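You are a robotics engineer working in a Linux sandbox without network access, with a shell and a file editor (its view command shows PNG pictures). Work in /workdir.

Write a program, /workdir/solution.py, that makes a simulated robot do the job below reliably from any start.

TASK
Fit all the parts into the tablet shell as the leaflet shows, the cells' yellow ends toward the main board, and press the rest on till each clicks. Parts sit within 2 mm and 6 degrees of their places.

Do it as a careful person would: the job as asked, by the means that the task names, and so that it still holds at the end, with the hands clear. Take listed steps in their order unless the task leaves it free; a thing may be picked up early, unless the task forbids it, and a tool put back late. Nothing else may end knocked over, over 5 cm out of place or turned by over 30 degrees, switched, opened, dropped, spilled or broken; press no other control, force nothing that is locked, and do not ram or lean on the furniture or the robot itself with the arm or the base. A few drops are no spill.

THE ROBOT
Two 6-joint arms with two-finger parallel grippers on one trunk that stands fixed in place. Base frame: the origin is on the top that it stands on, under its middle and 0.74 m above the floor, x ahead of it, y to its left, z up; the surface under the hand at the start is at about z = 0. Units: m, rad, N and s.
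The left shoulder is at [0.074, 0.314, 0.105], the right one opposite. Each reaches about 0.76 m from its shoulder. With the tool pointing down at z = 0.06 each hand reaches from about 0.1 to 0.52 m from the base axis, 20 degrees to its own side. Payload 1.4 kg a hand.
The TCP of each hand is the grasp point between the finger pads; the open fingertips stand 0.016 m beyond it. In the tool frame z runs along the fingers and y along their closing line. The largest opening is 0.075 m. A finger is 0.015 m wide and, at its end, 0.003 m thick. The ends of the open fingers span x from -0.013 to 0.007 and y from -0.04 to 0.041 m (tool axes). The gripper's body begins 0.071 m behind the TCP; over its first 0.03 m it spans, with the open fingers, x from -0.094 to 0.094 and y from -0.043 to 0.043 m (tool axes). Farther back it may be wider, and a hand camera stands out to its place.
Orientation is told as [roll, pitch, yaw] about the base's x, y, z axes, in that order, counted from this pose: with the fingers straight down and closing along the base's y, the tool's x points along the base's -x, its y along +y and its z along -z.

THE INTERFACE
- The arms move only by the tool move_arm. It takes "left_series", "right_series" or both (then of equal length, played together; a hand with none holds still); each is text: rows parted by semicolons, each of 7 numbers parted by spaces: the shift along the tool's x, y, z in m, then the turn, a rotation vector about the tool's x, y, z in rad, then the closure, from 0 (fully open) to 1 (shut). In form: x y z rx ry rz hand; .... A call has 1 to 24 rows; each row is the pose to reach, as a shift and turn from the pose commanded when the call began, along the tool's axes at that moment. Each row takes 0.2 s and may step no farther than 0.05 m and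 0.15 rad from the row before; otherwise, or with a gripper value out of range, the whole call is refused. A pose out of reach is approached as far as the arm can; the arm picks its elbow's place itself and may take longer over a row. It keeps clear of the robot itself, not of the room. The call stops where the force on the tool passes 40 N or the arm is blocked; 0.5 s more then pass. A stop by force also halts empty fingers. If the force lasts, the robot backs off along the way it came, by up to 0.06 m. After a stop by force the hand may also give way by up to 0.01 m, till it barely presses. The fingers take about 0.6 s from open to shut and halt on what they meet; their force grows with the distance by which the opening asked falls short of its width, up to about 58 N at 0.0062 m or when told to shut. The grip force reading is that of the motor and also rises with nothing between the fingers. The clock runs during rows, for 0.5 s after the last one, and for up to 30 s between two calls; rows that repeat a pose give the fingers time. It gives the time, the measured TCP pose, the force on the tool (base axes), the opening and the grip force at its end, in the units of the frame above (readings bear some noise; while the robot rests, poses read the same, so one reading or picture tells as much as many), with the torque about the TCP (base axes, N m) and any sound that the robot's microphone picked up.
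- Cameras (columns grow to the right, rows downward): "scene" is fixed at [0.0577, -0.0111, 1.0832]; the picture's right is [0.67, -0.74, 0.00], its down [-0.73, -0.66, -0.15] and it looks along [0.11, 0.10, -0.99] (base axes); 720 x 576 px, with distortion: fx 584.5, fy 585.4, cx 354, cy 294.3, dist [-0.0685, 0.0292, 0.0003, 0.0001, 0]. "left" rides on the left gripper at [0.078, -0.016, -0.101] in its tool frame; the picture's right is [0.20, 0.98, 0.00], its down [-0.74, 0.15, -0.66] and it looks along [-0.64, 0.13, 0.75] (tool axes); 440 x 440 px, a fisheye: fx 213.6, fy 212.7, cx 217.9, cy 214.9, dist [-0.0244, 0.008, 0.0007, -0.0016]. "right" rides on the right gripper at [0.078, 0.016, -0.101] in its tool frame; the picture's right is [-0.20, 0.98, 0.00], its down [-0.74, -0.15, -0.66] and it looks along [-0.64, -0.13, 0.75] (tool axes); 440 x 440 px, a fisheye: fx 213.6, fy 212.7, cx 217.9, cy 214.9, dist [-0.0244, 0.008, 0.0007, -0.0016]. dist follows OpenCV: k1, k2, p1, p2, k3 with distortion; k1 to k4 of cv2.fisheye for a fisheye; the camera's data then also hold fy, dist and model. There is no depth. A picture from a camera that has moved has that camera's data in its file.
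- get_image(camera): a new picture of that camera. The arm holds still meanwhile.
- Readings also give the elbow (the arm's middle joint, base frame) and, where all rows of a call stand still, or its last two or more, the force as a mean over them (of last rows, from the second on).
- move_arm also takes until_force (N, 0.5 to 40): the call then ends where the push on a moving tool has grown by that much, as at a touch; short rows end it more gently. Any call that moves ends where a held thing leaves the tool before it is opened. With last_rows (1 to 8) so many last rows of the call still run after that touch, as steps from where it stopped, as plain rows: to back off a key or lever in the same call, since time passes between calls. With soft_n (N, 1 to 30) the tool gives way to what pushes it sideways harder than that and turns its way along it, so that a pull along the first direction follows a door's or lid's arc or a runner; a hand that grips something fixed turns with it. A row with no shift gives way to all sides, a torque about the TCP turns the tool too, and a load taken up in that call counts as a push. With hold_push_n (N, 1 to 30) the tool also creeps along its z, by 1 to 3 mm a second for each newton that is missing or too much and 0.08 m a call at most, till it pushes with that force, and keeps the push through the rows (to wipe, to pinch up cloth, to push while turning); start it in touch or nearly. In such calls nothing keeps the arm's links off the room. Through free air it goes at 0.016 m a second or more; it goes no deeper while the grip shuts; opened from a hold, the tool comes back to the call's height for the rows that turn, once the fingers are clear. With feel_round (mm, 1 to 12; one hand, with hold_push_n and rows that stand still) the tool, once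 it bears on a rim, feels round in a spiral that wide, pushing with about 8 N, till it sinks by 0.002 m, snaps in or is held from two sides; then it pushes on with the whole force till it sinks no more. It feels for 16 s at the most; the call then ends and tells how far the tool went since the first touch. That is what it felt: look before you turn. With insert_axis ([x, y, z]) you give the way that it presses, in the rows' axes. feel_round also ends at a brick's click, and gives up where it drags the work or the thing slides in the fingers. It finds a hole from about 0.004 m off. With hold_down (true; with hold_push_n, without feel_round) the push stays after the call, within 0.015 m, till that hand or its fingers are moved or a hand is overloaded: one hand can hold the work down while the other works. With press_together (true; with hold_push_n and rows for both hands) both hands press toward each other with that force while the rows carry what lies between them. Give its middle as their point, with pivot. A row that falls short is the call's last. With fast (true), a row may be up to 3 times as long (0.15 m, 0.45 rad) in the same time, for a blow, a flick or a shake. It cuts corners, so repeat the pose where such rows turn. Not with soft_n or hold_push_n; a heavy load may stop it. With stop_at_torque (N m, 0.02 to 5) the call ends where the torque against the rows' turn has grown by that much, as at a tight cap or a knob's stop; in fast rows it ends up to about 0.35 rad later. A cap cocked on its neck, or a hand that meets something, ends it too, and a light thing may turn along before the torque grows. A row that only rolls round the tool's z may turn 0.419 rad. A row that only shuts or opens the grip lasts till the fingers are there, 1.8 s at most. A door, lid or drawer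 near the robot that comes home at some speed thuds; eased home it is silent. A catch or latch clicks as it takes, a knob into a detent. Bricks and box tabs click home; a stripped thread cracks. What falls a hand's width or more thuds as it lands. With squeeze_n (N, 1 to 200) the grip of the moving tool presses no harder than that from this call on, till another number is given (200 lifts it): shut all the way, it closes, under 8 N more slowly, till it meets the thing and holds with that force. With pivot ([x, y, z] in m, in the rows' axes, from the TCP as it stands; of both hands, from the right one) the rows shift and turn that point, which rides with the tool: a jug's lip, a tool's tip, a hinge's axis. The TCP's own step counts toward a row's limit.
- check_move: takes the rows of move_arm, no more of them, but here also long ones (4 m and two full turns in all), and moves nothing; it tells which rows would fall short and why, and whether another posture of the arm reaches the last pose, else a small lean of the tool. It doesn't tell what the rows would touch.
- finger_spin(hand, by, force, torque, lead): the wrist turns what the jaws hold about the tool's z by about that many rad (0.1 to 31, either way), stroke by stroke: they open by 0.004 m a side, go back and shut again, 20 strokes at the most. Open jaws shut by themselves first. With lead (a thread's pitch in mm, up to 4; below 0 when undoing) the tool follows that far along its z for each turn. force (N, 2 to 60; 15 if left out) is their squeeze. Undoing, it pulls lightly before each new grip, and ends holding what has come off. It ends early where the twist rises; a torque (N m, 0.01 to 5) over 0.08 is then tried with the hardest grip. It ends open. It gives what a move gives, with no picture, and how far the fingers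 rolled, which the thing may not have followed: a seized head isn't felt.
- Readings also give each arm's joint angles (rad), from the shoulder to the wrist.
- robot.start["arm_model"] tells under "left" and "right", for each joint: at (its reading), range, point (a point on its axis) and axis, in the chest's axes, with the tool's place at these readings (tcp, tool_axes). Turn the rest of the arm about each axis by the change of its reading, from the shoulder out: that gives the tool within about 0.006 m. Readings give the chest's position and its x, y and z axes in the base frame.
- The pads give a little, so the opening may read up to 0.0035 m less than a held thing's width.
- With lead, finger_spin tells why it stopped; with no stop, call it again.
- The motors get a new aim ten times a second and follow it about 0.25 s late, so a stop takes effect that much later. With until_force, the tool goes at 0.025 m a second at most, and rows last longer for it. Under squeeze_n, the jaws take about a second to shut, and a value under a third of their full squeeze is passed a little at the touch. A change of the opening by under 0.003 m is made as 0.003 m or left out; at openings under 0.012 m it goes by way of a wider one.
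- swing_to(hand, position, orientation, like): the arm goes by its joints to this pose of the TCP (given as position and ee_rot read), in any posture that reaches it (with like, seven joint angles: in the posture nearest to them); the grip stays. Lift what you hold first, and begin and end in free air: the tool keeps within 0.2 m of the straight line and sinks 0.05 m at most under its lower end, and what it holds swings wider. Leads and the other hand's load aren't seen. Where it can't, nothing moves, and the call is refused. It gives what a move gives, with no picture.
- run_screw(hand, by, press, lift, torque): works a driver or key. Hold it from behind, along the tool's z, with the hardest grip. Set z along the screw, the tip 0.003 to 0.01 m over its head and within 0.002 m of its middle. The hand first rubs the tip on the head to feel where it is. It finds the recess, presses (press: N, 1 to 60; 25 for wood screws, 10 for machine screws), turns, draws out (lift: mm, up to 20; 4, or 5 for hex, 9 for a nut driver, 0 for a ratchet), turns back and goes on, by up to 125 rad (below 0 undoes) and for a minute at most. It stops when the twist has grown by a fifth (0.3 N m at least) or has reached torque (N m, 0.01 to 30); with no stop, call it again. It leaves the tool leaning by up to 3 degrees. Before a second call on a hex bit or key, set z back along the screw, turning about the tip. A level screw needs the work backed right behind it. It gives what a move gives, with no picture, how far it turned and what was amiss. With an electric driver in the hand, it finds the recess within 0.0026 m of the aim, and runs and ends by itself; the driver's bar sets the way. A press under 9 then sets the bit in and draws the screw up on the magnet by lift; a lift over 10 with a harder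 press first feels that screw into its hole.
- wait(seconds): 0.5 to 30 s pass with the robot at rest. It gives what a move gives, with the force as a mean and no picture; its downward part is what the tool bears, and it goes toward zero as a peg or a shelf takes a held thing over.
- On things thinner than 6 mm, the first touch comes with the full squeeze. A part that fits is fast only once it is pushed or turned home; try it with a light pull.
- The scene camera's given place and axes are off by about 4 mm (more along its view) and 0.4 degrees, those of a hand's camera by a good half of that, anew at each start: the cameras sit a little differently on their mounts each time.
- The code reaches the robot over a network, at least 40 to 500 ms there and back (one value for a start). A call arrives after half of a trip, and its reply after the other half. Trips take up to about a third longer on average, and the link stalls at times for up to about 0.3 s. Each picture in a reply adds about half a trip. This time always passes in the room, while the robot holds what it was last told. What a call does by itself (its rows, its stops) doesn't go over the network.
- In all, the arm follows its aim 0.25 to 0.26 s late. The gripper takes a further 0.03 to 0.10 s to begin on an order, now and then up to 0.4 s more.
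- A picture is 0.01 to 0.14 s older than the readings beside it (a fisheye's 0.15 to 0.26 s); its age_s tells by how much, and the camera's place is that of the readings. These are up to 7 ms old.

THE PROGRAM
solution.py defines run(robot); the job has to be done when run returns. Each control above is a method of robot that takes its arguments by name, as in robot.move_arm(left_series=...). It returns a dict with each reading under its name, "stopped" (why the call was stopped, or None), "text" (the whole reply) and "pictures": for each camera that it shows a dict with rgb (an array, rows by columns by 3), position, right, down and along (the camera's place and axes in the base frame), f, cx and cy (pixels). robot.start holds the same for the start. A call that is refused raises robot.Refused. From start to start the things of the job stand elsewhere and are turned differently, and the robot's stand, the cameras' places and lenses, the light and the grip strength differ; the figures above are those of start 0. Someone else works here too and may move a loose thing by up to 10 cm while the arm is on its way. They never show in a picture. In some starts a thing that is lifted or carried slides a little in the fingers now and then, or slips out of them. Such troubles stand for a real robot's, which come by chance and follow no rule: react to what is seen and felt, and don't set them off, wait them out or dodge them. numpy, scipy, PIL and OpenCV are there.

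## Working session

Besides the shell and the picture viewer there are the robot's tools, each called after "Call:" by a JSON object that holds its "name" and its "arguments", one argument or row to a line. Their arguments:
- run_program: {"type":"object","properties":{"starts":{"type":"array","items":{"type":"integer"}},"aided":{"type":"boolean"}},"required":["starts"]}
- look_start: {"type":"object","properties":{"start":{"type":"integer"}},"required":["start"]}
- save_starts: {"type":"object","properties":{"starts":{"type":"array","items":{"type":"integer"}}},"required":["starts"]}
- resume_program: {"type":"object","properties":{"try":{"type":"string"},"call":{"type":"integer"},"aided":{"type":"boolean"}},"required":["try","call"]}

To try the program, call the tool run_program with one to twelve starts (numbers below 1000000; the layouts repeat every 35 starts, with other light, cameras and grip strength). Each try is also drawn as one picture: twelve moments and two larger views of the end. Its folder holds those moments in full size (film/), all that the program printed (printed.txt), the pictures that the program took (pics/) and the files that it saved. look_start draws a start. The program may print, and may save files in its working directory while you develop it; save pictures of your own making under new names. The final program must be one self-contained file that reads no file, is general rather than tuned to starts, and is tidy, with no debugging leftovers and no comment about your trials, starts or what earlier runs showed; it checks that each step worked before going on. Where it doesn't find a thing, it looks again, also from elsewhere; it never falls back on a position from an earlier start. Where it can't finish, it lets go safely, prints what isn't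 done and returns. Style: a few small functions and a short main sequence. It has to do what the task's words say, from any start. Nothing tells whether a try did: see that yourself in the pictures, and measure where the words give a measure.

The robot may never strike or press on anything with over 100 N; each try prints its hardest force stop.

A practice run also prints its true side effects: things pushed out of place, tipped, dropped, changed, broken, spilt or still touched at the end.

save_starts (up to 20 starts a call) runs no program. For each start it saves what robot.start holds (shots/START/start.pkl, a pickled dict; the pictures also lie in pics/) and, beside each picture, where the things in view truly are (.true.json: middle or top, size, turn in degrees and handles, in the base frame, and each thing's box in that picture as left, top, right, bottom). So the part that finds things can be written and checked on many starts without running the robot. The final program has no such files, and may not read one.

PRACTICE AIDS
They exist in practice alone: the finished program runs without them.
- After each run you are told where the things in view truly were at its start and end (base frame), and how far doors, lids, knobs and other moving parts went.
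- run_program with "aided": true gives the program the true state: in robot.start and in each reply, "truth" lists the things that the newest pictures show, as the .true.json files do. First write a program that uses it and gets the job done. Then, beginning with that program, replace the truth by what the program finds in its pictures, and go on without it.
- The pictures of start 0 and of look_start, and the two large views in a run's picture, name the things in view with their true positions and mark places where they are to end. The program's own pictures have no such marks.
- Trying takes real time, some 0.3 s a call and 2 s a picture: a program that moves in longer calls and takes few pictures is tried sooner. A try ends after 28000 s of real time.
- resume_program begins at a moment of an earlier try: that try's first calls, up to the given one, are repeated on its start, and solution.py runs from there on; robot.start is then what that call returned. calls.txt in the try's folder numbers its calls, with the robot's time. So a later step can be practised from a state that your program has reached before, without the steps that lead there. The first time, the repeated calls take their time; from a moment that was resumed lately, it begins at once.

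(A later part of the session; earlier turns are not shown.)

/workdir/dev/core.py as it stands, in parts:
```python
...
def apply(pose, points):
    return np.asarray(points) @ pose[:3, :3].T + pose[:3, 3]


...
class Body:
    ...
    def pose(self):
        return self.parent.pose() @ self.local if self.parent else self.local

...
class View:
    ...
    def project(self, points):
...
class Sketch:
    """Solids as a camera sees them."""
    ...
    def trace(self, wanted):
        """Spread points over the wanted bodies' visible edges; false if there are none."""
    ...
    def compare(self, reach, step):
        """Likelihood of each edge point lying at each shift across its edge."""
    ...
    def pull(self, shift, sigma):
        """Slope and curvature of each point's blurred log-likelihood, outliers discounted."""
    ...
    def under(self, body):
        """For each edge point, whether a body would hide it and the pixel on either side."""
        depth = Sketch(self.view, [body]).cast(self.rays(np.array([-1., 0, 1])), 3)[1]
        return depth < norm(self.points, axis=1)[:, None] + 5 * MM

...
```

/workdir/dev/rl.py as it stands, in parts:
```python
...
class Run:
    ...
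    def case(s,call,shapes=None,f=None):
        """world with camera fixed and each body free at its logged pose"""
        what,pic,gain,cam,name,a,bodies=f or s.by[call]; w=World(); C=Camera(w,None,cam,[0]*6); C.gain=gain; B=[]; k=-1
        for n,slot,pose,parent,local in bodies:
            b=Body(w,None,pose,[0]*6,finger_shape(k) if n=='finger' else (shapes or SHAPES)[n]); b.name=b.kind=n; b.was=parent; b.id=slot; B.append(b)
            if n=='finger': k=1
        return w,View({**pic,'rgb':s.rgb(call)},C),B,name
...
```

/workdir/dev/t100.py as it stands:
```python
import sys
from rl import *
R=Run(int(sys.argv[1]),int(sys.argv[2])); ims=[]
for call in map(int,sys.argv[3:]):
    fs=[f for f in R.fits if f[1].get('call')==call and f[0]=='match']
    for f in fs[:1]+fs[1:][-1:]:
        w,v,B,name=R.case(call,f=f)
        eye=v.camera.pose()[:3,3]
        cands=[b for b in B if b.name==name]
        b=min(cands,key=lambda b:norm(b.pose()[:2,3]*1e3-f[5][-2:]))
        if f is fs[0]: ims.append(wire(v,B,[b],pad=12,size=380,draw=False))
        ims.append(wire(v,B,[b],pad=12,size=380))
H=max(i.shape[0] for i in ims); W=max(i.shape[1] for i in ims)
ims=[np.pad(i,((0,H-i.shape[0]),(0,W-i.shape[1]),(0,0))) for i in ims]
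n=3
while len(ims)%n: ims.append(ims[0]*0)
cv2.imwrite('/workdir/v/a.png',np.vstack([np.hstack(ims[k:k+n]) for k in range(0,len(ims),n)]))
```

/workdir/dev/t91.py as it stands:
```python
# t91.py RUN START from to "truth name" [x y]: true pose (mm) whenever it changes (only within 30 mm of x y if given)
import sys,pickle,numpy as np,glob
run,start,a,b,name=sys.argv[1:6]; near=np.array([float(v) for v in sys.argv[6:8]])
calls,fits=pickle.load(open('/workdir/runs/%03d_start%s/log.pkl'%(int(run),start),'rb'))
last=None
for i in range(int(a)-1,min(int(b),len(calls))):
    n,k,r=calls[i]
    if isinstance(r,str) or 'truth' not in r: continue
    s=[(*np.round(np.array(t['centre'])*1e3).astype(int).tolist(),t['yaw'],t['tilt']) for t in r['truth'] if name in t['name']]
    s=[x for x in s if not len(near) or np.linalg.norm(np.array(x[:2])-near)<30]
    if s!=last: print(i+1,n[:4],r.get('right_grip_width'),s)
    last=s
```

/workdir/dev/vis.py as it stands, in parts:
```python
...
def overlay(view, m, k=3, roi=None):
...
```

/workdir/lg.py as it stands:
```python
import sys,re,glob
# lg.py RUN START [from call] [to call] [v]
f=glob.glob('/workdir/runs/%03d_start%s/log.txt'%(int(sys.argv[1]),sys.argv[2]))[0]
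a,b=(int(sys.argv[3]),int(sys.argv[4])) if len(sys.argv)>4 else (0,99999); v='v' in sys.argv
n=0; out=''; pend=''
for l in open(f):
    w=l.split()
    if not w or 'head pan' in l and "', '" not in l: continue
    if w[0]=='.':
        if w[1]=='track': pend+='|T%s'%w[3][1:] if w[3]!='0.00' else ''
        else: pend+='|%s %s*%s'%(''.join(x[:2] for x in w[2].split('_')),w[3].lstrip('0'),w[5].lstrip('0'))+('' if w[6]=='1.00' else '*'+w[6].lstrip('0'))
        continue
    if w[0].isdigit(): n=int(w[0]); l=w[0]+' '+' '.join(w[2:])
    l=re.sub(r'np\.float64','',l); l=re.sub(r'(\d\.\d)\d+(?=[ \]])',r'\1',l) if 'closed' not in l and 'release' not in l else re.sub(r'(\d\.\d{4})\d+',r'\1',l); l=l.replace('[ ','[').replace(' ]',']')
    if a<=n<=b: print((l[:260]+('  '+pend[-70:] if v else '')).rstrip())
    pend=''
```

```bash
cd /workdir && python3 lg.py 052 368 504 690 | grep -v miss | cut -c1-170 | head -60; cd dev; python3 t91.py 052 368 500 870 "short shield can" | cut -c1-160 | tail -30
```

```text
504 DONE long can [0.0 -0.0 -0.0 -0.0 0.0 0.5]
504 PART short can 0
504 plan 2.3 right lean 0.0 (0, 0, np.False_) False [22. 54. 21.9]
516 closed 0.0156 [-0.09 -0.61 -0.84 0.55 2.41 -1.29] plan z -2.8 [-1.1 0.4 0.9]
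517 clasp [0.0 -0.0 1.1 -0.3 -0.8 0.8]
520 in hand [0.05 -0. 1.19 -1.32 -25.77 1.89] release 0.0055 0.34
526 drop [0.0 -0.1 4.9 -0.8 -1.6 0.2]
529 bare 0.4523809523809524
541 lead [372.5 -329.0 22.9]
544 lead [366.9 -403.7 22.9]
550 lead [252.5 -344.6 13.9]
568 lead [366.1 -214.2 24.4]
580 settled [8. 16.3]
580 found short can score 0.5 [270.9 -211.3 23.7] -179.9412703378399
580 lies [-117.8 -101.9 1.7 9.7 -16.2 -1569.6]
580 PART short can 1
580 plan 7.0 right lean 0.0 (0, 2, np.False_) True [22. 54. 21.9]
584 bare 0.6111111111111112
605 lead [271.3 -403.5 23.3]
635 lead [372.9 -329.1 22.7]
638 found short can score 0.3 [318.7 -281.7 24.9] -88.56104932459367
638 lies [-47.1 -54.4 3.2 37.9 -1.1 24.2]
638 PART short can 2
638 plan 2.0 right lean 0.0 (1, 0, np.False_) True [22. 54. 21.9]
652 closed 0.0 [3.18 2.31 0.89 18.47 -8.09 -3.61] plan z -1.1 [0.1 -0.3 2.3]
656 lies [-45.9 -54.6 1.1 134.0 13.1 49.3]
656 PART short can 3
656 plan 3.9 right lean 0.2 (1, 0, np.True_) True [22. 54. 21.9]
668 closed 0.0 [1.65 0.76 -1.75 20.97 -3.33 1.42] plan z 0.3 [0.8 0.2 6.2]
672 lies [-45.4 -54.5 1.1 159.5 9.2 19.4]
672 PART short can 4
672 plan 4.6 right lean 0.1 (1, 0, np.False_) True [22. 54. 21.9]
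684 closed 0.023 [-1.1 -0.52 -1.42 8.89 18.4 -6.61] plan z 0.2 [1.4 -1.3 14.5]
685 clasp [-0. 0.5 0.5 -14.2 -26.3 0.3]
688 lies [-46.4 -54.6 0.3 120.4 18.6 20.0]
688 PART short can 5
688 plan 10.1 right lean 0.2 (1, 0, np.True_) True [22. 54. 21.9]
500 move 0.0 [(294, -536, 13, -100.0, 0)]
516 move 0.0156 [(293, -536, 13, -101.0, 0)]
518 move 0.0156 [(293, -536, 47, -101.0, 0)]
519 move 0.0156 [(369, -333, 53, -90.0, 0)]
521 move 0.0156 [(369, -331, 32, -90.0, 1)]
522 get_ None [(368, -332, 32, -90.0, 1)]
523 move 0.0156 [(368, -332, 29, -90.0, 1)]
525 move 0.0156 [(369, -332, 28, -90.0, 1)]
527 move 0.0277 [(369, -332, 24, -90.0, 0)]
```

```bash
cd /workdir/dev && rm -f ../v/a.png; python3 t100.py 052 368 520 529 541 544 635 2>&1 | tail -3; cd ..; python3 lg.py 052 368 526 545 v | cut -c1-150 | head -70
```

```text
           ~~~~~~~~~^^^^^^^^^^^^^^^^^^^^^^^^^^^^^^^^^^^^^^^^
cv2.error: OpenCV(4.12.0) /io/opencv/modules/imgproc/src/imgwarp.cpp:1703: error: (-215:Assertion failed) !_map1.empty() in function 'remap'

526 miss [0.0 -0.1 -0.6 -0.8 -1.6 0.2] 0.00  |T.89
526 drop [0.0 -0.1 4.9 -0.8 -1.6 0.2]
529 bare 0.4523809523809524  |T.88|shca .45*1.00*.77|shca .41*1.00|shca .41*1.00
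541 lead [372.5 -329.0 22.9]  |shca .71*1.00*.00|shca .97*1.00*.22|shca .29*.98*.00|shca .09*.72*.00
544 lead [366.9 -403.7 22.9]  |T.93|shca .64*1.00*.00|shca .45*1.00*.00|shca .45*1.00*.00
```

```bash
cd /workdir && cat src/p4_vision.py
```

```text
# ---------------------------------------------------------------- fitting shapes to a picture

TAPS = np.arange(-4., 5)
SPOTS = (np.arange(-19, 19) + .5) / 3
BLUR = np.exp(-.5 * ((TAPS[:, None] - SPOTS) / .9) ** 2).astype(np.float32)
BLUR /= BLUR.sum(1, keepdims=True)
RIDGE = (BLUR[:, 1:] + BLUR[:, :-1]) / 2
BEND = np.diff(BLUR)
CROSS = np.array([(-1, 0, 0), (0, -1, 0), (0, 0, 0), (0, 1, 0), (1, 0, 0)])
STAGES = [(6, .5, (2.5, 2, 1.5, 1.2, 1, .7, .7)), (3, .25, (1, .7, .7, .5, .5)), (2, .25, (.5, .4, .4, .4))]
TRUST, SOFT, CAP, GLARE = .3, 2., 100, 205
ANY = (120, 0, 0, 70)
RANDOM = np.random.default_rng(0)


def directions(image):
    """Per pixel, the doubled angle of the edge there as a vector, at most 1 long."""
    soft = cv2.GaussianBlur(image, (0, 0), .7)
    gx, gy = cv2.Sobel(soft, -1, 1, 0) / 8, cv2.Sobel(soft, -1, 0, 1) / 8
    weight = 1 / ((gx * gx + gy * gy).sum(2) + 25)
    return np.dstack([(gx * gx - gy * gy).sum(2) * weight, 2 * (gx * gy).sum(2) * weight])


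class View:
    """A picture in brightness and two colour differences, with its lens."""

    def __init__(self, picture, camera):
        self.picture, self.camera, self.focal, self.known = picture, camera, picture['f'], None
        rgb = picture['rgb'].astype(np.float32)
        self.free = np.zeros(rgb.shape[:2], np.uint8)
        self.free[2:-2, 2:-2] = 1
        if picture['model'] == 'fisheye':
            v, u = np.indices(self.free.shape)
            gripper = (v > 290) & (abs(u - picture['cx']) < 135)
            self.free[gripper | (np.hypot(u - picture['cx'], v - picture['cy']) > 219)] = 0
        if camera.gain is None:
            light = rgb[self.free > 0]
            low, high = np.percentile(light.min(1), (60, 90))
            camera.gain = np.median(light[(low <= light.min(1)) & (light.min(1) <= high)], 0) / 182
        self.ycc = (rgb / camera.gain @ YCC.T).astype(np.float32)
        self.lines = directions(self.ycc * np.float32([1, 1.5, 1.5])) * self.free[..., None]

    def project(self, points):
        lens, (x, y, z) = self.picture, np.moveaxis(points, -1, 0)
        d = lens['dist']
        if lens['model'] == 'fisheye':
            r = np.hypot(x, y) + 1e-12
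            angle = np.minimum(np.arctan2(r, z), 1.7)
            q = angle * angle
            k = angle * (1 + q * (d[0] + q * (d[1] + q * (d[2] + q * d[3])))) / r
            u, v = x * k, y * k
        else:
            x, y = x / np.maximum(z, MM), y / np.maximum(z, MM)
            q = np.minimum(x * x + y * y, 1.2)
            k = 1 + q * (d[0] + q * (d[1] + q * d[4]))
            u = x * k + 2 * d[2] * x * y + d[3] * (q + 2 * x * x)
            v = y * k + 2 * d[3] * x * y + d[2] * (q + 2 * y * y)
        return np.stack([lens['f'] * u + lens['cx'], lens['fy'] * v + lens['cy']], -1).astype(np.float32)

    def sample(self, image, points, how=cv2.INTER_LINEAR):
        return cv2.remap(image, self.project(points), None, how)


class Sketch:
    """Solids as a camera sees them."""

    def __init__(self, view, bodies):
        self.view, self.bodies = view, bodies
        back = inv(view.camera.pose())
        self.poses = [back @ body.pose() for body in bodies]
        self.solids = [(b, solid) for b, body in enumerate(bodies) for solid in body.solids]
        self.paints = np.concatenate([[ANY]] + [solid.paint for _, solid in self.solids]).astype(np.float32)
        self.solid_of = np.concatenate([[-1]] + [[k] * len(s.paint) for k, (_, s) in enumerate(self.solids)])
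        self.body_of = np.array([b for b, _ in self.solids] + [-1])[self.solid_of]
        self.cones = []
        for b, solid in self.solids:
            corners = unit(apply(self.poses[b], solid.corners))
            axis = unit(corners.sum(0))
            self.cones.append((axis, np.arccos(min(1, (corners @ axis).min()))))

    def cast(self, rays, slack):
        """Face and depth that each ray meets; rays come in bundles slack px wide."""
        middle, rays, first = unit(rays[:, rays.shape[1] // 2]), rays.astype(np.float32), 1
        depth, face = np.full(rays.shape[:2], np.inf, np.float32), np.zeros(rays.shape[:2], int)
        for (b, solid), (axis, cone) in zip(self.solids, self.cones):
            near = np.flatnonzero(middle @ axis > np.cos(min(3, cone + slack / self.view.focal)))
            normals = solid.normals @ self.poses[b][:3, :3].T
            offsets = (solid.offsets + normals @ self.poses[b][:3, 3]).astype(np.float32)[:, None, None]
            front = offsets[:, 0, 0] < 0
            if len(near) and front.any():
                along = np.tensordot(normals.astype(np.float32), rays[near], (1, 2))
                enter = offsets[front] / np.minimum(along[front], -1e-9)
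                leave = (offsets[~front] / np.maximum(along[~front], 1e-9)).min(0)
                hit = enter.max(0)
                i, j = np.nonzero((hit < leave) & (hit < depth[near]))
                depth[near[i], j] = hit[i, j]
                face[near[i], j] = first + solid.face[front][enter[:, i, j].argmax(0)]
            first += len(solid.paint)
        return face, depth

    def trace(self, wanted):
        """Spread points over the wanted bodies' visible edges; false if there are none."""
        view = self.view
        lines = [apply(self.poses[b], s.edges[:None if self.bodies[b] in wanted else 0]) for b, s in self.solids]
        solid = np.repeat(np.arange(len(lines)), [len(line) for line in lines])
        lines = np.concatenate(lines)
        span = norm(unit(lines[:, 0]) - unit(lines[:, 1]), axis=1) * view.focal
        count = np.where(span < 1.5, 0, np.maximum(1, np.round(span / np.clip(span / 8, 3, 8)))).astype(int)
        i = np.repeat(np.arange(len(lines)), count)
        share = (np.arange(len(i)) - np.repeat(np.cumsum(count) - count, count) + .5) / count[i]
        run = lines[i, 1] - lines[i, 0]
        self.points = lines[i, 0] + run * share[:, None]
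        self.across, self.length, solid = unit(np.cross(self.points, run)), span[i] / count[i], solid[i]
        if len(solid):
            keep = view.sample(view.free, self.rays(TAPS[[0, -1]]), cv2.INTER_NEAREST).all(1)
            self.points, self.across, self.length, solid = (a[keep] for a in (self.points, self.across, self.length, solid))
        if len(solid):
            face, depth = self.cast(self.rays(np.array([-.1, .1])), 2)
            own = (self.solid_of[face] == solid[:, None]) & (abs(depth.T - norm(self.points, axis=1)).T < 2 * MM)
            keep = (face[:, 0] != face[:, 1]) & own.any(1)
            self.points, self.across, self.length, solid = (a[keep] for a in (self.points, self.across, self.length, solid))
        self.owner = np.array([b for b, _ in self.solids])[solid]
        self.used, self.which = np.unique(self.owner, return_inverse=True)
        return len(solid) > 0

    def rays(self, pixels):
        return unit(self.points)[:, None] + self.across[:, None] * pixels[:, None] / self.view.focal

    def motions(self, world):
        """How the state moves each traced body, in the camera's axes."""
        return np.concatenate([adjoint(self.poses[b]) @ world.jacobian(self.bodies[b], self.view.camera)
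                               for b in self.used])

    def slopes(self, way):
        """How those motions move each point the given way in the picture (px)."""
        rows = np.zeros((len(way), len(self.used), 6))
        scale = self.view.focal / norm(self.points, axis=1)[:, None]
        rows[np.arange(len(way)), self.which] = np.c_[way, np.cross(self.points, way)] * scale
        return rows.reshape(len(way), -1)

    def expect(self):
        """Mean colours across each edge point, and the weights of brightness and of hue."""
        face, depth = self.cast(self.rays(SPOTS), 8)
        paint = self.paints[face]
        mean = BLUR @ paint[..., :3]
        faces = BLUR @ ((face[:, :, None] == face[:, None]) * paint[..., 3:] ** 2) @ BLUR.T
        self.contrast = mean.var(1).sum(-1) + np.trace(faces, 0, 1, 2) / len(TAPS) - faces.mean((1, 2))
        front = self.body_of[np.where(depth[:, 1:] < depth[:, :-1], face[:, 1:], face[:, :-1])]
        jump = (face[:, 1:] != face[:, :-1]) * (abs(np.diff(paint[..., 0])) + paint[:, 1:, 3] + paint[:, :-1, 3])
        faces += (RIDGE * (jump * np.where(front != self.owner[:, None], 2, .1))[:, None] ** 2) @ RIDGE.T
        faces += (BEND * (SOFT * jump[:, None]) ** 2) @ BEND.T
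        shade, grain = np.exp(-.5 * ((TAPS[:, None] - TAPS) / 4) ** 2), 6 * np.eye(len(TAPS))
        level, hue = mean[..., :1], mean[..., 1:]
        bright = faces + .04 * level @ level.transpose(0, 2, 1) + .01 * level.mean(1)[:, None] ** 2 * shade + grain
        tint = .1 * faces + .05 * hue @ hue.transpose(0, 2, 1) + 9 * shade + grain
        return mean, inv(bright).astype(np.float32), inv(tint).astype(np.float32)

    def compare(self, reach, step):
        """Likelihood of each edge point lying at each shift across its edge."""
        view, (mean, bright, tint) = self.view, self.expect()
        rays = self.rays(np.arange(TAPS[0] - reach, TAPS[-1] + reach + 1e-6, step))
        along = np.cross(unit(self.points), self.across)[:, None] / view.focal
        seen = sum(view.sample(view.ycc, rays + side * along, cv2.INTER_CUBIC) for side in (-.8, .8)) / 2
        self.shifts = np.arange(-reach, reach + 1e-6, step)
        seen = seen[:, np.arange(len(self.shifts))[:, None] + np.round((TAPS - TAPS[0]) / step).astype(int)]
        miss = seen - mean[:, None]
        cost = sum(((miss[..., c] @ w) * miss[..., c]).sum(-1) for c, w in enumerate((bright, tint, tint)))
        contrast = np.minimum(seen.var(2).sum(-1), np.minimum(self.contrast / 4, CAP)[:, None])
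        self.like = ((contrast + 20) / (cost + 12)) ** 6
        self.like /= self.like.max(1, keepdims=True)
        self.colours = seen[:, len(self.shifts) // 2].mean(1), mean.mean(1)

    def pull(self, shift, sigma):
        """Slope and curvature of each point's blurred log-likelihood, outliers discounted."""
        miss = (self.shifts - shift[:, None]) / sigma
        mass = self.like * np.exp(-.5 * miss * miss)
        total = mass.sum(1) + 1e-9
        inlier = total / (total + .2 * sigma / (self.shifts[1] - self.shifts[0]) * self.like.mean(1))
        mean = (mass * miss).sum(1) / total
        self.good = inlier * np.clip(1 - (mass * miss * miss).sum(1) / total + mean * mean, .1, 1)
        return inlier * mean / sigma, self.good / sigma ** 2

    def support(self, *bodies):
        """Share of the bodies' edge points that lie on a matching edge, and their number."""
        own = np.isin(self.owner, [b for b, body in enumerate(self.bodies) if body in bodies])
        return (self.good[own] > .3).sum() / (own.sum() + 1), own.sum()

    def under(self, body):
        """For each edge point, whether a body would hide it and the pixel on either side."""
        depth = Sketch(self.view, [body]).cast(self.rays(np.array([-1., 0, 1])), 3)[1]
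        return depth < norm(self.points, axis=1)[:, None] + 5 * MM

    def bareness(self, body):
        """Share of the edges under a body that show as if it weren't there."""
        hidden = self.under(body).all(1)
        return (self.good[hidden] > .3).sum() / (hidden.sum() + 2)

    def novelty(self, body, known):
        """How little of a body's match another sketch, which lacks it, explains as well."""
        shared = known.length @ (known.under(body).any(1) & (known.good > .3)) / (self.length @ (self.good > .3) + 1)
        return max(0, 1 - shared) * np.clip((.95 - known.bareness(body)) / .3, 0, 1)

    def likeness(self, body):
        """How much of the body's visible surface, and of its worst large patch, has its colours; and how much is visible."""
        view, b = self.view, self.bodies.index(body)
        corners, ticks = np.concatenate([solid.corners for solid in body.solids]), np.linspace(.05, .95, 20)
        grid = corners.min(0) + np.ptp(corners, axis=0) * [(x, y, .8) for x in ticks for y in ticks]
        rays = unit(apply(self.poses[b], grid))[:, None] + CROSS / view.focal
        face = self.cast(rays, 3)[0]
        middle, inside = face[:, 2], view.sample(view.free, rays, cv2.INTER_NEAREST).all(1)
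        shown = (self.body_of[face] == b).all(1) & inside
        if shown.sum() < 20:
            return 0, 0
        seen, face = view.sample(view.ycc, rays)[shown, 2], face[shown]
        paint, blend = self.paints[face].mean(1), self.paints[face].std(1)
        light = np.clip(seen[:, :1] / paint[:, :1], .4, 1.5)
        hue = norm(seen[:, 1:] - light * paint[:, 1:3], axis=1) - norm(blend[:, 1:3], axis=1)
        alike = hue < 10 + .4 * light[:, 0] * norm(paint[:, 1:3], axis=1)
        alike &= abs(seen[:, 0] - paint[:, 0]) < 10 + 1.8 * paint[:, 3] + .3 * paint[:, 0] + blend[:, 0]
        alike |= seen[:, 0] > GLARE
        count = np.bincount(face[:, 2])
        worst = min((np.bincount(face[:, 2], alike) / np.maximum(count, 1))[count >= 16], default=1)
        colour = ((seen * paint[:, :3])[:, 1:].sum(1).mean() + 25) / ((light * paint[:, 1:3] ** 2).sum(1).mean() + 25)
        return alike.mean() * min(1, .2 + 2 * worst) * np.clip(2 * colour, 0, 1), (self.body_of[middle] == b).mean() * inside.mean()


def rough_fit(world, sketch, state, tries=1200):
    """Draw poses from their uncertainty and close in on those whose edges run along the picture's."""
    view, motions, sight = sketch.view, sketch.motions(world), unit(sketch.points)
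    along, pixels = np.cross(sight, sketch.across), view.project(sight)
    value, vector = np.linalg.eigh(motions @ world.cov @ motions.T)
    vector, size = vector[:, value > 1e-10], np.sqrt(value[value > 1e-10])
    steps = [view.project(sight + way / view.focal) - pixels for way in (sketch.across, along)]
    flow = sum(step[:, :, None] * (sketch.slopes(way) @ (vector * size))[:, None]
               for step, way in zip(steps, (sketch.across, along))).reshape(2 * len(sight), -1)
    angle = 2 * np.arctan2(steps[1][:, 1], steps[1][:, 0])
    want = -np.c_[np.cos(angle), np.sin(angle)].astype(np.float32)
    now = vector.T @ motions @ state / size
    mean, cov, best = now, np.eye(len(now)), now[None]
    for _ in range(8):
        spread = np.sqrt((flow @ cov * flow).sum() / len(flow))
        if spread < 1:
            break
        draws = np.r_[best[:1], RANDOM.multivariate_normal(mean, cov, tries, method='eigh')]
        spots = ((draws - now) @ flow.T).reshape(len(draws), -1, 2).astype(np.float32) + pixels
        lines = cv2.GaussianBlur(view.lines, (0, 0), np.clip(spread / 4, 1, 5))
        score = np.einsum('hij,ij->h', cv2.remap(lines, spots, None, cv2.INTER_NEAREST), want)
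        best = draws[np.argsort(-score)[:tries // 50]]
        mean, cov = best.mean(0), .15 * cov + 1.2 * np.atleast_2d(np.cov(best.T))
    return world.cov @ motions.T @ (vector / size) @ best[:5].mean(0)


def fit(world, view, bodies, wanted, rough=1, stages=STAGES):
    """Update the belief so that the wanted bodies' edges match the picture; the other bodies only hide them."""
    state = np.zeros(len(world.cov))
    for stage in [None] * rough + stages:
        sketch = Sketch(view, bodies)
        if not (wanted and sketch.trace(wanted)):
            world.shift(-state)
            return None
        if stage is None:
            new = rough_fit(world, sketch, state)
        else:
            sketch.compare(*stage[:2])
            motions, slopes = sketch.motions(world), sketch.slopes(sketch.across)
            gain, now, shift = world.cov @ motions.T, motions @ state, np.zeros(len(slopes))
            prior = motions @ gain
            for sigma in stage[2]:
                slope, weight = sketch.pull(shift, sigma)
                info = TRUST * (slopes.T * weight) @ slopes
                solve = inv(np.eye(len(prior)) + info @ prior)
                answer = solve @ (TRUST * slopes.T @ (slope + weight * shift) + info @ now)
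                shift = slopes @ (prior @ answer - now)
            new = gain @ answer
        world.shift(new - state)
        state = new
    world.cov -= gain @ solve @ info @ gain.T
    world.cov = (world.cov + world.cov.T) / 2
    sketch.shift = shift
    return sketch
```

```bash
cd /workdir/dev && rm -f ../v/a.png; python3 t100.py 052 368 529 541 635 2>&1 | tail -3; cat t100.py | head -40; cd ..; python3 lg.py 052 368 526 640 v | grep -E "lead|found|bare|shca" | cut -c1-200 | head -50
```

```text
           ~~~~~~~~~^^^^^^^^^^^^^^^^^^^^^^^^^^^^^^^^^^^^^^^^
cv2.error: OpenCV(4.12.0) /io/opencv/modules/imgproc/src/imgwarp.cpp:1703: error: (-215:Assertion failed) !_map1.empty() in function 'remap'

import sys
from rl import *
R=Run(int(sys.argv[1]),int(sys.argv[2])); ims=[]
for call in map(int,sys.argv[3:]):
    fs=[f for f in R.fits if f[1].get('call')==call and f[0]=='match']
    for f in fs[:1]+fs[1:][-1:]:
        w,v,B,name=R.case(call,f=f)
        eye=v.camera.pose()[:3,3]
        cands=[b for b in B if b.name==name]
        b=min(cands,key=lambda b:norm(b.pose()[:2,3]*1e3-f[5][-2:]))
        if f is fs[0]: ims.append(wire(v,B,[b],pad=12,size=380,draw=False))
        ims.append(wire(v,B,[b],pad=12,size=380))
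H=max(i.shape[0] for i in ims); W=max(i.shape[1] for i in ims)
ims=[np.pad(i,((0,H-i.shape[0]),(0,W-i.shape[1]),(0,0))) for i in ims]
n=3
while len(ims)%n: ims.append(ims[0]*0)
cv2.imwrite('/workdir/v/a.png',np.vstack([np.hstack(ims[k:k+n]) for k in range(0,len(ims),n)]))
529 bare 0.4523809523809524  |T.88|shca .45*1.00*.77|shca .41*1.00|shca .41*1.00
541 lead [372.5 -329.0 22.9]  |shca .71*1.00*.00|shca .97*1.00*.22|shca .29*.98*.00|shca .09*.72*.00
544 lead [366.9 -403.7 22.9]  |T.93|shca .64*1.00*.00|shca .45*1.00*.00|shca .45*1.00*.00
550 lead [252.5 -344.6 13.9]  hca .41*1.00*.00|shca .35*1.00*.00|shca .30*1.00*.73|shca .22*1.00*.47
568 lead [366.1 -214.2 24.4]  shca .57*1.00*.00|shca .82*1.00*.50|shca .35*1.00*.39|shca .36*.97*.50
580 settled [8. 16.3]  hca .56*1.00*.00|shca .35*1.00*.53|shca .38*1.00*.73|shca .73*1.00*.70
580 found short can score 0.5 [270.9 -211.3 23.7] -179.9412703378399
584 bare 0.6111111111111112  |T.86|shca .61*1.00*.93|shca .36*1.00*.00
605 lead [271.3 -403.5 23.3]  shca .19*1.00|shca .27*1.00*.55|T.94|shca .38*.97*.34|shca .38*.56*.00
635 lead [372.9 -329.1 22.7]  42*1.00*.67|T.95|shca .59*1.00*.00|shca .65*1.00*.00|shca .68*1.00*.39
638 found short can score 0.3 [318.7 -281.7 24.9] -88.56104932459367  .00*.16|shca .38*1.00|shca .38*1.00*.82|shca .30*1.00|shca .28*.95*.00
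```

```bash
cd /workdir/dev && cat rl.py | head -50; rm -f ../v/a.png; python3 t100.py 052 368 520 529 2>&1 | tail -3
```

```text
from dv import *
import core,glob,json
core.note=print; core.record=lambda *a:0
class Run:
    def __init__(s,run,start):
        s.dir=glob.glob(f'/workdir/runs/{run:03d}_start{start}')[0]; s.calls,s.fits=pickle.load(open(s.dir+'/log.pkl','rb'))
        s.by={}
        for f in s.fits: s.by[f[1].get('call',0)]=f
    def rgb(s,call):
        if not hasattr(s,'files'): s.files=dict(zip([i+1 for i,c in enumerate(s.calls) if c[0]=='get_image'],sorted(glob.glob(s.dir+'/pics/*.png'),key=lambda f:int(f.split('/')[-1].split('_')[0]))[3:]))
        return cv2.imread(s.files[call])[...,::-1].copy()
    def truth(s,call): return s.calls[call-1][2].get('truth')
    def case(s,call,shapes=None,f=None):
        """world with camera fixed and each body free at its logged pose"""
        what,pic,gain,cam,name,a,bodies=f or s.by[call]; w=World(); C=Camera(w,None,cam,[0]*6); C.gain=gain; B=[]; k=-1
        for n,slot,pose,parent,local in bodies:
            b=Body(w,None,pose,[0]*6,finger_shape(k) if n=='finger' else (shapes or SHAPES)[n]); b.name=b.kind=n; b.was=parent; b.id=slot; B.append(b)
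            if n=='finger': k=1
        return w,View({**pic,'rgb':s.rgb(call)},C),B,name
def wire(v,B,wanted,k=4,pad=14,bright=1,draw=True,size=None):
    sk=Sketch(v,B); sk.trace(wanted); sk.compare(2,.25); sk.pull(np.zeros(len(sk.points)),.5)
    uv=v.project(np.concatenate([apply(inv(v.camera.pose())@b.pose(),np.concatenate([s.corners for s in b.solids])) for b in wanted]))
    lo=np.maximum(0,uv.min(0)-pad).astype(int); hi=np.minimum(np.array(v.free.shape[::-1]),uv.max(0)+pad).astype(int)
    if size: k=max(1,int(size/max(hi-lo)))
    return overlay(sk if draw else None,k,(*lo,*hi),v,bright)
```

View /workdir/v/a.png

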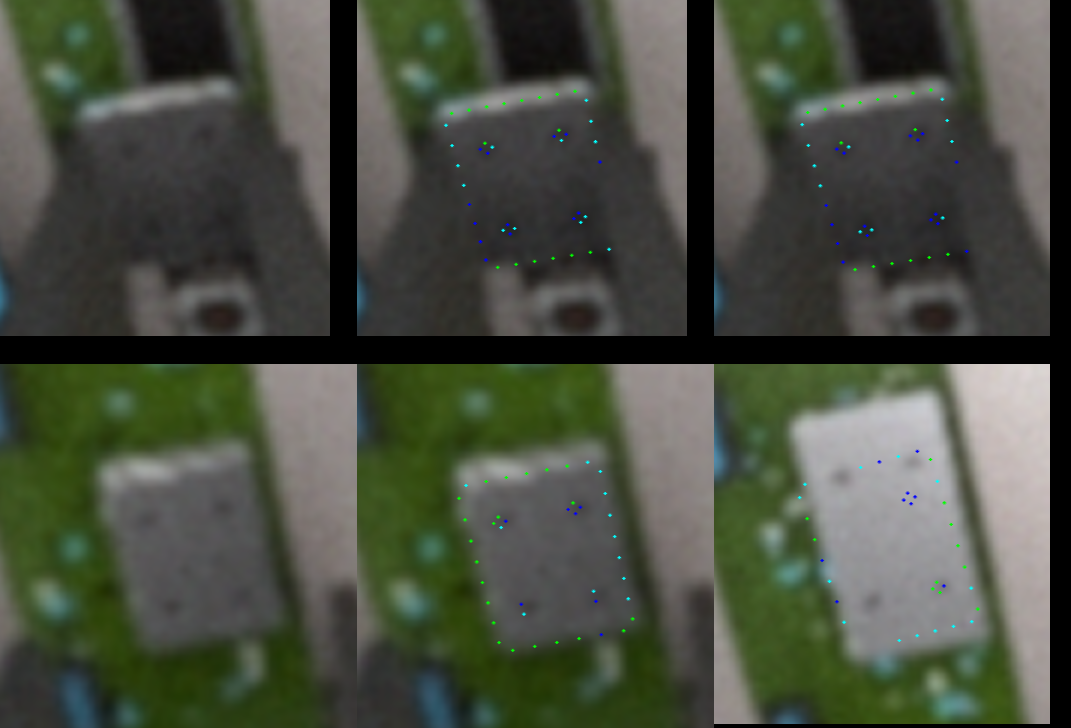

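```bash
cd /workdir && sed -n 1,104p src/p2_shapes.py | grep -n -i -E -A7 "def plate|can'|def can" | cut -c1-200 | head -70
```

```text
19:    'long can': [(-24, 54, 21.9)],
20:    'short can': [(22, 54, 21.9)],
21-    'long ribbon': [(0, -13.3, 22.9)],
22-    'short ribbon': [(-40, 25.4, 22.9), (40, 25.4, 22.9)],
23-    'spreader': [(-3, 54, 23.9)],
24-}
25-
26-# The pedestals of the two trays, with the turn (degrees) of what lies on each.
27-STANDS = {
--
30:    'right tray': [('main board', -22, 92, 0), ('spreader', -25, 38, 0), ('long can', 5, -12, 0),
31:                   ('short can', -55, -12, 0), ('charging board', -48, -80.5, 180), ('short ribbon', 18, -80.5, 0),
32-                   ('short ribbon', 62, -80.5, 0), ('long ribbon', 66, 55, 0)],
33-}
34-STREWN = 'main board', 'cell'
35:SHINY = 'motor', 'large camera', 'small camera', 'long can', 'short can'
36-SYMMETRY = {'motor': 40, 'large camera': 4, 'small camera': 4, 'main board': 1, 'charging board': 1, 'cell': 1}
37-
38-
39-def socket(x, y, width, length, bottom, top):
40-    return [box(x, y, width, length, bottom, top, BLACK), box(x, y, 9.24, 2.08, top, top + .05, GOLD)]
41-
42-
--
51:def plate(y, width, length, top):
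52-    """Polished steel with a bright rim; its sides mirror the ground and don't show."""
53-    low, high = outline(width, length) + (0, y), outline(width - 1, length - 1) + (0, y)
54-    return Solid(np.c_[low, [top - .8] * 4], np.c_[high, [top] * 4], STEEL, RIM, 't')
55-
56-
57:def can(width):
58-    return [plate(0, width, 16, 2), *[box(s * width / 4, 4 * t, 1.3, 1.3, 2, 2.02, VENT) for s in BOTH for t in BOTH]]
59-
60-
61-def ribbon(length):
62-    return [box(0, 0, 10, length - 13, .3, .7, FILM), *[plate(s * (length - 8) / 2, 12, 8, 2) for s in BOTH]]
63-
64-
--
77:    'long can': can(30),
78:    'short can': can(22),
79-    'long ribbon': ribbon(108),
80-    'short ribbon': ribbon(30),
81-    'spreader': [box(0, 0, 80, 18, 0, 1.1, COPPER)],
82-}
83-
84-# Where a part can be gripped: x, y, quarter turns of the hand, width, top of the gripped sides, lowest fingertip.
85-HANDLES = {
--
94:    'long can': [(0, 0, 0, 16, 1.7, -9), (0, 0, 1, 30, 1.7, -9)],
95:    'short can': [(0, 0, 0, 16, 1.7, -9), (0, 0, 1, 22, 1.7, -9)],
96-    'long ribbon': [(0, y, 1, 10, .7, -9) for y in (0, -22, 22)] + [(0, 50 * s, 1, 12, 2, -9) for s in BOTH],
97-    'short ribbon': [(0, 0, 1, 10, .7, -9), (0, 0, 0, 30, 2, -9), (0, -11, 1, 12, 2, -9), (0, 11, 1, 12, 2, -9)],
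98-    'spreader': [(x, 0, 0, 18, 1, -9) for x in (0, -16, 16, -31, 31)],
99-}
100-
101-
102-def extent(name):
```

```bash
cd /workdir && sed -n 39,76p src/p2_shapes.py | cut -c1-190; cd dev; ls t*.py | tr '\n' ' '; grep -l bareness t*.py
```

```text
def socket(x, y, width, length, bottom, top):
    return [box(x, y, width, length, bottom, top, BLACK), box(x, y, 9.24, 2.08, top, top + .05, GOLD)]


def fence(x, width):
    return [box(x, 5.9, width, 16, 1.36, 2.79, STEEL), box(x, 5.9, width - 4.4, 11.6, 2.79, 2.84, BLACK)]


def lens(width, bottom, top):
    return box(0, 0, width, width, bottom, top, BLACK, BLACK, width / 2)


def plate(y, width, length, top):
    """Polished steel with a bright rim; its sides mirror the ground and don't show."""
    low, high = outline(width, length) + (0, y), outline(width - 1, length - 1) + (0, y)
    return Solid(np.c_[low, [top - .8] * 4], np.c_[high, [top] * 4], STEEL, RIM, 't')


def can(width):
    return [plate(0, width, 16, 2), *[box(s * width / 4, 4 * t, 1.3, 1.3, 2, 2.02, VENT) for s in BOTH for t in BOTH]]


def ribbon(length):
    return [box(0, 0, 10, length - 13, .3, .7, FILM), *[plate(s * (length - 8) / 2, 12, 8, 2) for s in BOTH]]


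SHAPES = {
    'main board': [box(0, 0, 104, 32, 0, 1.36, GREEN), *fence(-24, 30), *fence(22, 22),
                   *[solid for x in (-40, 0, 40) for solid in socket(x, -11.58, 11.77, 5.49, 1.36, 3.78)]],
    'charging board': [box(0, 0, 44, 16, 0, 1.84, BLUE), box(0, -4.5, 8.98, 6.79, 1.84, 4.79, STEEL),
                       *[box(17.93 * s, 0, 6.22, 11.2, 1.84, 4.42, DARK) for s in BOTH],
                       *socket(0, 3.97, 11.78, 5.1, 1.84, 5)],
    'cell': [box(0, 0, 55, 66, 0, 4.87, STEEL, STEEL, edges='b'), box(0, -4.05, 53.97, 56.3, 4.87, 4.92, DARK, DARK),
             box(0, 28.16, 53.54, 8.48, 4.87, 4.97, YELLOW, YELLOW), box(0, -19.48, 53.97, 8.26, 4.87, 4.97, PAPER, PAPER)],
    'motor': [box(0, 0, 12, 12, 0, 4.55, GOLD, radius=6), box(0, 0, 4.99, 4.99, 4.55, 4.85, BLACK, radius=2.495)],
    'large camera': [box(0, 0, 15, 15, 0, 6.08, STEEL, STEEL, edges='t'), lens(11.21, 6.08, 7.59)],
    'small camera': [box(0, 0, 11, 11, 0, 5.04, STEEL, STEEL, edges='t'), lens(7.82, 5.04, 6.66)],
    'speaker': [box(0, 0, 20, 34, 0, 5.52, DARK, BLACK), box(0, 0, 14.4, 20.5, 5.52, 5.57, MESH)],
t1.py t10.py t100.py t101.py t102.py t103.py t104.py t105.py t106.py t11.py t110.py t111.py t112.py t113.py t114.py t115.py t116.py t117.py t118.py t119.py t12.py t120.py t121.py t122.py t123.py t124.py t125.py t126.py t13.py t14.py t15.py t16.py t16b.py t17.py t18.py t19.py t2.py t20.py t21.py t22.py t23.py t24.py t25.py t26.py t27.py t28.py t29.py t3.py t30.py t31.py t32.py t4.py t40.py t41.py t42.py t43.py t44.py t5.py t50.py t51.py t52.py t53.py t6.py t60.py t61.py t62.py t63.py t64.py t65.py t66.py t66b.py t67.py t68.py t69.py t7.py t70.py t71.py t72.py t73.py t74.py t8.py t80.py t81.py t82.py t83.py t84.py t85.py t86.py t9.py t90.py t91.py t92.py t93.py t94.py t95.py t96.py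 t97.py t98.py 
```

```bash
cd /workdir/dev && cat > t127.py <<'EOF'
import sys
from rl import *
R=Run(int(sys.argv[1]),int(sys.argv[2])); ims=[]
for call in map(int,sys.argv[3:]):
    fs=[f for f in R.fits if f[1].get('call')==call and f[0]=='match']
    f=max(fs[:3],key=lambda f:f[5][0])
    w,v,B,name=R.case(call,f=f)
    b=min([b for b in B if b.name==name],key=lambda b:norm(b.pose()[:2,3]*1e3-f[5][-2:]))
    others=[x for x in B if x is not b]
    sk=Sketch(v,others); sk.trace(others); sk.compare(2,.25); sk.pull(np.zeros(len(sk.points)),.5)
    h=sk.under(b).all(1)
    loc=apply(inv(b.pose())@v.camera.pose(),sk.points[h])*1e3
    print(call,f[5][:4],'hidden',h.sum(),'good',(sk.good[h]>.3).sum())
    print(np.c_[loc.round(1),sk.good[h].round(2)].tolist())
    uv=v.project(apply(inv(v.camera.pose())@b.pose(),np.concatenate([s.corners for s in b.solids])))
    lo=np.maximum(0,uv.min(0)-12).astype(int); hi=(uv.max(0)+12).astype(int)
    ims.append(overlay(sk,int(380/max(hi-lo)),(*lo,*hi),v,1))
H=max(i.shape[0] for i in ims); W=max(i.shape[1] for i in ims)
cv2.imwrite('/workdir/v/a.png',np.hstack([np.pad(i,((0,H-i.shape[0]),(0,W-i.shape[1]),(0,0))) for i in ims]))
EOF
rm -f ../v/a.png; python3 t127.py 052 368 529 541 635
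```

```text
529 (np.float64(0.4523809523809524), np.int64(41), np.float64(1.0), np.float64(0.7696215729177364)) hidden 39 good 29
[[-9.8, -7.4, -0.9, 0.86], [-7.1, -7.4, -0.9, 0.49], [-4.3, -7.4, -0.9, 0.6], [-1.6, -7.4, -0.9, 0.61], [1.2, -7.4, -0.9, 0.41], [3.9, -7.5, -1.0, 0.37], [6.7, -7.5, -1.0, 0.37], [9.4, -7.5, -1.0, 0.46], [10.8, -6.3, -1.0, 0.06], [10.8, -4.1, -1.0, 0.21], [10.8, -1.8, -1.0, 0.08], [10.9, 0.5, -1.0, 0.08], [10.9, 2.8, -1.1, 0.09], [10.9, 5.1, -1.1, 0.09], [10.9, 7.4, -1.1, 0.07], [7.4, 6.3, -1.0, 0.32], [4.9, 6.3, -1.0, 0.27], [2.4, 6.3, -0.9, 0.23], [-0.1, 6.4, -0.9, 0.36], [-2.6, 6.4, -0.9, 0.44], [-5.2, 6.4, -0.9, 0.41], [-7.7, 6.4, -0.9, 0.24], [-8.9, 5.2, -0.9, 0.34], [-8.9, 2.9, -0.8, 0.45], [-8.9, 0.6, -0.8, 0.39], [-9.0, -1.7, -0.8, 0.59], [-9.0, -4.0, -0.8, 0.48], [-7.7, -5.2, -0.8, 0.54], [-5.2, -5.2, -0.9, 0.61], [-2.7, -5.2, -0.9, 0.6], [-0.2, -5.2, -0.9, 0.55], [2.3, -5.3, -0.9, 0.54], [4.9, -5.3, -0.9, 0.5], [7.4, -5.3, -0.9, 0.61], [8.6, -4.1, -1.0, 0.5], [8.6, -1.8, -1.0, 0.49], [8.7, 0.5, -1.0, 0.44], [8.7, 2.8, -1.0, 0.52], [8.7, 5.2, -1.0, 0.44]]
541 (np.float64(0.972972972972973), np.int64(36), np.float64(1.0), np.float64(0.2247004174646079)) hidden 27 good 13
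[[-3.9, -7.9, -1.4, 0.17], [-1.2, -7.8, -1.5, 0.63], [1.5, -7.8, -1.6, 0.22], [4.3, -7.8, -1.6, 0.38], [7.0, -7.8, -1.7, 0.32], [9.8, -7.8, -1.8, 0.19], [7.8, 6.0, -1.2, 0.17], [5.6, 6.0, -1.2, 0.51], [3.4, 6.0, -1.1, 0.22], [1.2, 6.0, -1.0, 0.21], [-1.0, 6.0, -1.0, 0.16], [-3.2, 5.9, -0.9, 0.18], [-5.4, 5.9, -0.9, 0.57], [-7.6, 5.9, -0.8, 0.25], [-5.3, -5.7, -1.3, 0.09], [-3.1, -5.7, -1.3, 0.53], [-0.9, -5.6, -1.4, 0.62], [1.3, -5.6, -1.4, 0.6], [3.5, -5.6, -1.5, 0.63], [5.7, -5.6, -1.5, 0.09], [7.9, -5.6, -1.6, 0.62], [9.0, -4.6, -1.6, 0.09], [9.0, -2.7, -1.5, 0.32], [8.9, -0.8, -1.5, 0.29], [8.9, 1.2, -1.4, 0.31], [8.9, 3.1, -1.3, 0.09], [8.9, 5.0, -1.3, 0.39]]
635 (np.float64(0.6808510638297872), np.int64(46), np.float64(1.0), np.float64(0.3859227100753939)) hidden 34 good 6
[[9.6, 8.1, -1.4, 0.27], [6.8, 8.1, -1.4, 0.42], [4.1, 8.1, -1.3, 0.31], [1.3, 8.1, -1.3, 0.31], [-1.4, 8.1, -1.2, 0.24], [-4.2, 8.1, -1.2, 0.33], [-6.9, 8.0, -1.1, 0.37], [-9.7, 8.0, -1.1, 0.56], [7.7, 5.9, -1.3, 0.09], [5.5, 5.9, -1.3, 0.08], [3.3, 5.9, -1.2, 0.09], [1.1, 5.9, -1.2, 0.09], [-1.1, 5.9, -1.1, 0.09], [-3.3, 5.9, -1.1, 0.09], [-5.5, 5.8, -1.1, 0.09], [-7.7, 5.8, -1.0, 0.09], [-8.8, 4.7, -1.0, 0.09], [-8.8, 2.3, -0.9, 0.15], [-8.8, 0.0, -0.9, 0.13], [-8.8, -2.3, -0.8, 0.09], [-8.8, -4.6, -0.8, 0.09], [-7.7, -5.8, -0.8, 0.09], [-5.5, -5.7, -0.8, 0.25], [-3.3, -5.7, -0.9, 0.09], [-1.1, -5.7, -0.9, 0.09], [1.1, -5.7, -0.9, 0.09], [3.3, -5.7, -1.0, 0.09], [5.5, -5.7, -1.0, 0.15], [7.7, -5.7, -1.0, 0.09], [8.8, -4.5, -1.1, 0.22], [8.8, -2.2, -1.1, 0.15], [8.8, 0.1, -1.2, 0.21], [8.8, 2.5, -1.2, 0.18], [8.8, 4.8, -1.3, 0.11]]
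```

```bash
cd /workdir && sed -n 1,18p src/p2_shapes.py | cut -c1-200; grep -n -E "^(STEEL|BLACK|WHITE|GREEN|[A-Z, ]+) = " src/p1_geometry.py | cut -c1-250; ls runs | sed 's/_start.*//' | uniq -c | tail -16 | tr '\n' ' '; echo; grep -h -c " bare " runs/04[4-9]*/log.txt runs/05*/log.txt | paste -sd+ | bc; for f in runs/04[0-9]*/log.txt runs/05*/log.txt; do grep -E "PART| bare |drop" $f | awk -v f=$f '/PART/{p=$4" "$5} /drop/{d=$1} / bare /{print substr(f,6,12), $1, p, ($1-d<=3?"after-drop":""), substr($4,1,4)}'; done | grep after-drop
```

```text
# ---------------------------------------------------------------- shapes (mm), as the leaflet shows them

ALU, PATCH, BLACK, DARK = (130, 130, 137, 35), (88, 88, 93, 12), (38, 38, 40, 10), (55, 54, 54, 12)
WHITE, PAPER, STEEL, MESH = (180, 183, 183, 15), (205, 203, 195, 20), (150, 148, 145, 60), (115, 112, 112, 25)
GOLD, BLUE, GREEN, YELLOW = (190, 160, 70, 40), (35, 50, 100, 20), (35, 85, 55, 18), (205, 160, 45, 20)
FILM, COPPER, ORANGE, RUBBER = (190, 110, 40, 20), (170, 85, 40, 35), (215, 105, 40, 20), (45, 44, 43, 10)
RIM, VENT = (190, 190, 190, 60), (110, 110, 110, 50)
BOTH = -1, 1

# In the leaflet's order: the places in the shell, whose x runs to the right and y toward the main board.
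SEATS = {
    'main board': [(0, 48, 19.3)],
    'charging board': [(0, -67, 18)],
    'cell': [(-40, -14, 18), (40, -14, 18)],
    'motor': [(-99, 0, 18)],
    'large camera': [(-70, 50, 18)],
    'small camera': [(70, 50, 18)],
    'speaker': [(99 * s, 48 * t, 18) for s in BOTH for t in BOTH],
14:MM = 1e-3
64:YCC = np.array([[1 / 3, 1 / 3, 1 / 3], [.5, -.5, 0], [.25, .25, -.5]])
      3 037       6 038       6 039       3 040       2 041       2 042       2 043       6 044       6 045       6 046       2 047       6 048       8 049       2 050       4 051       8 052 
044_start323 516 short can after-drop 0.47
051_start359 345 cell 0 after-drop 0.0
052_start368 529 short can after-drop 0.45bash: bc: command not found
```

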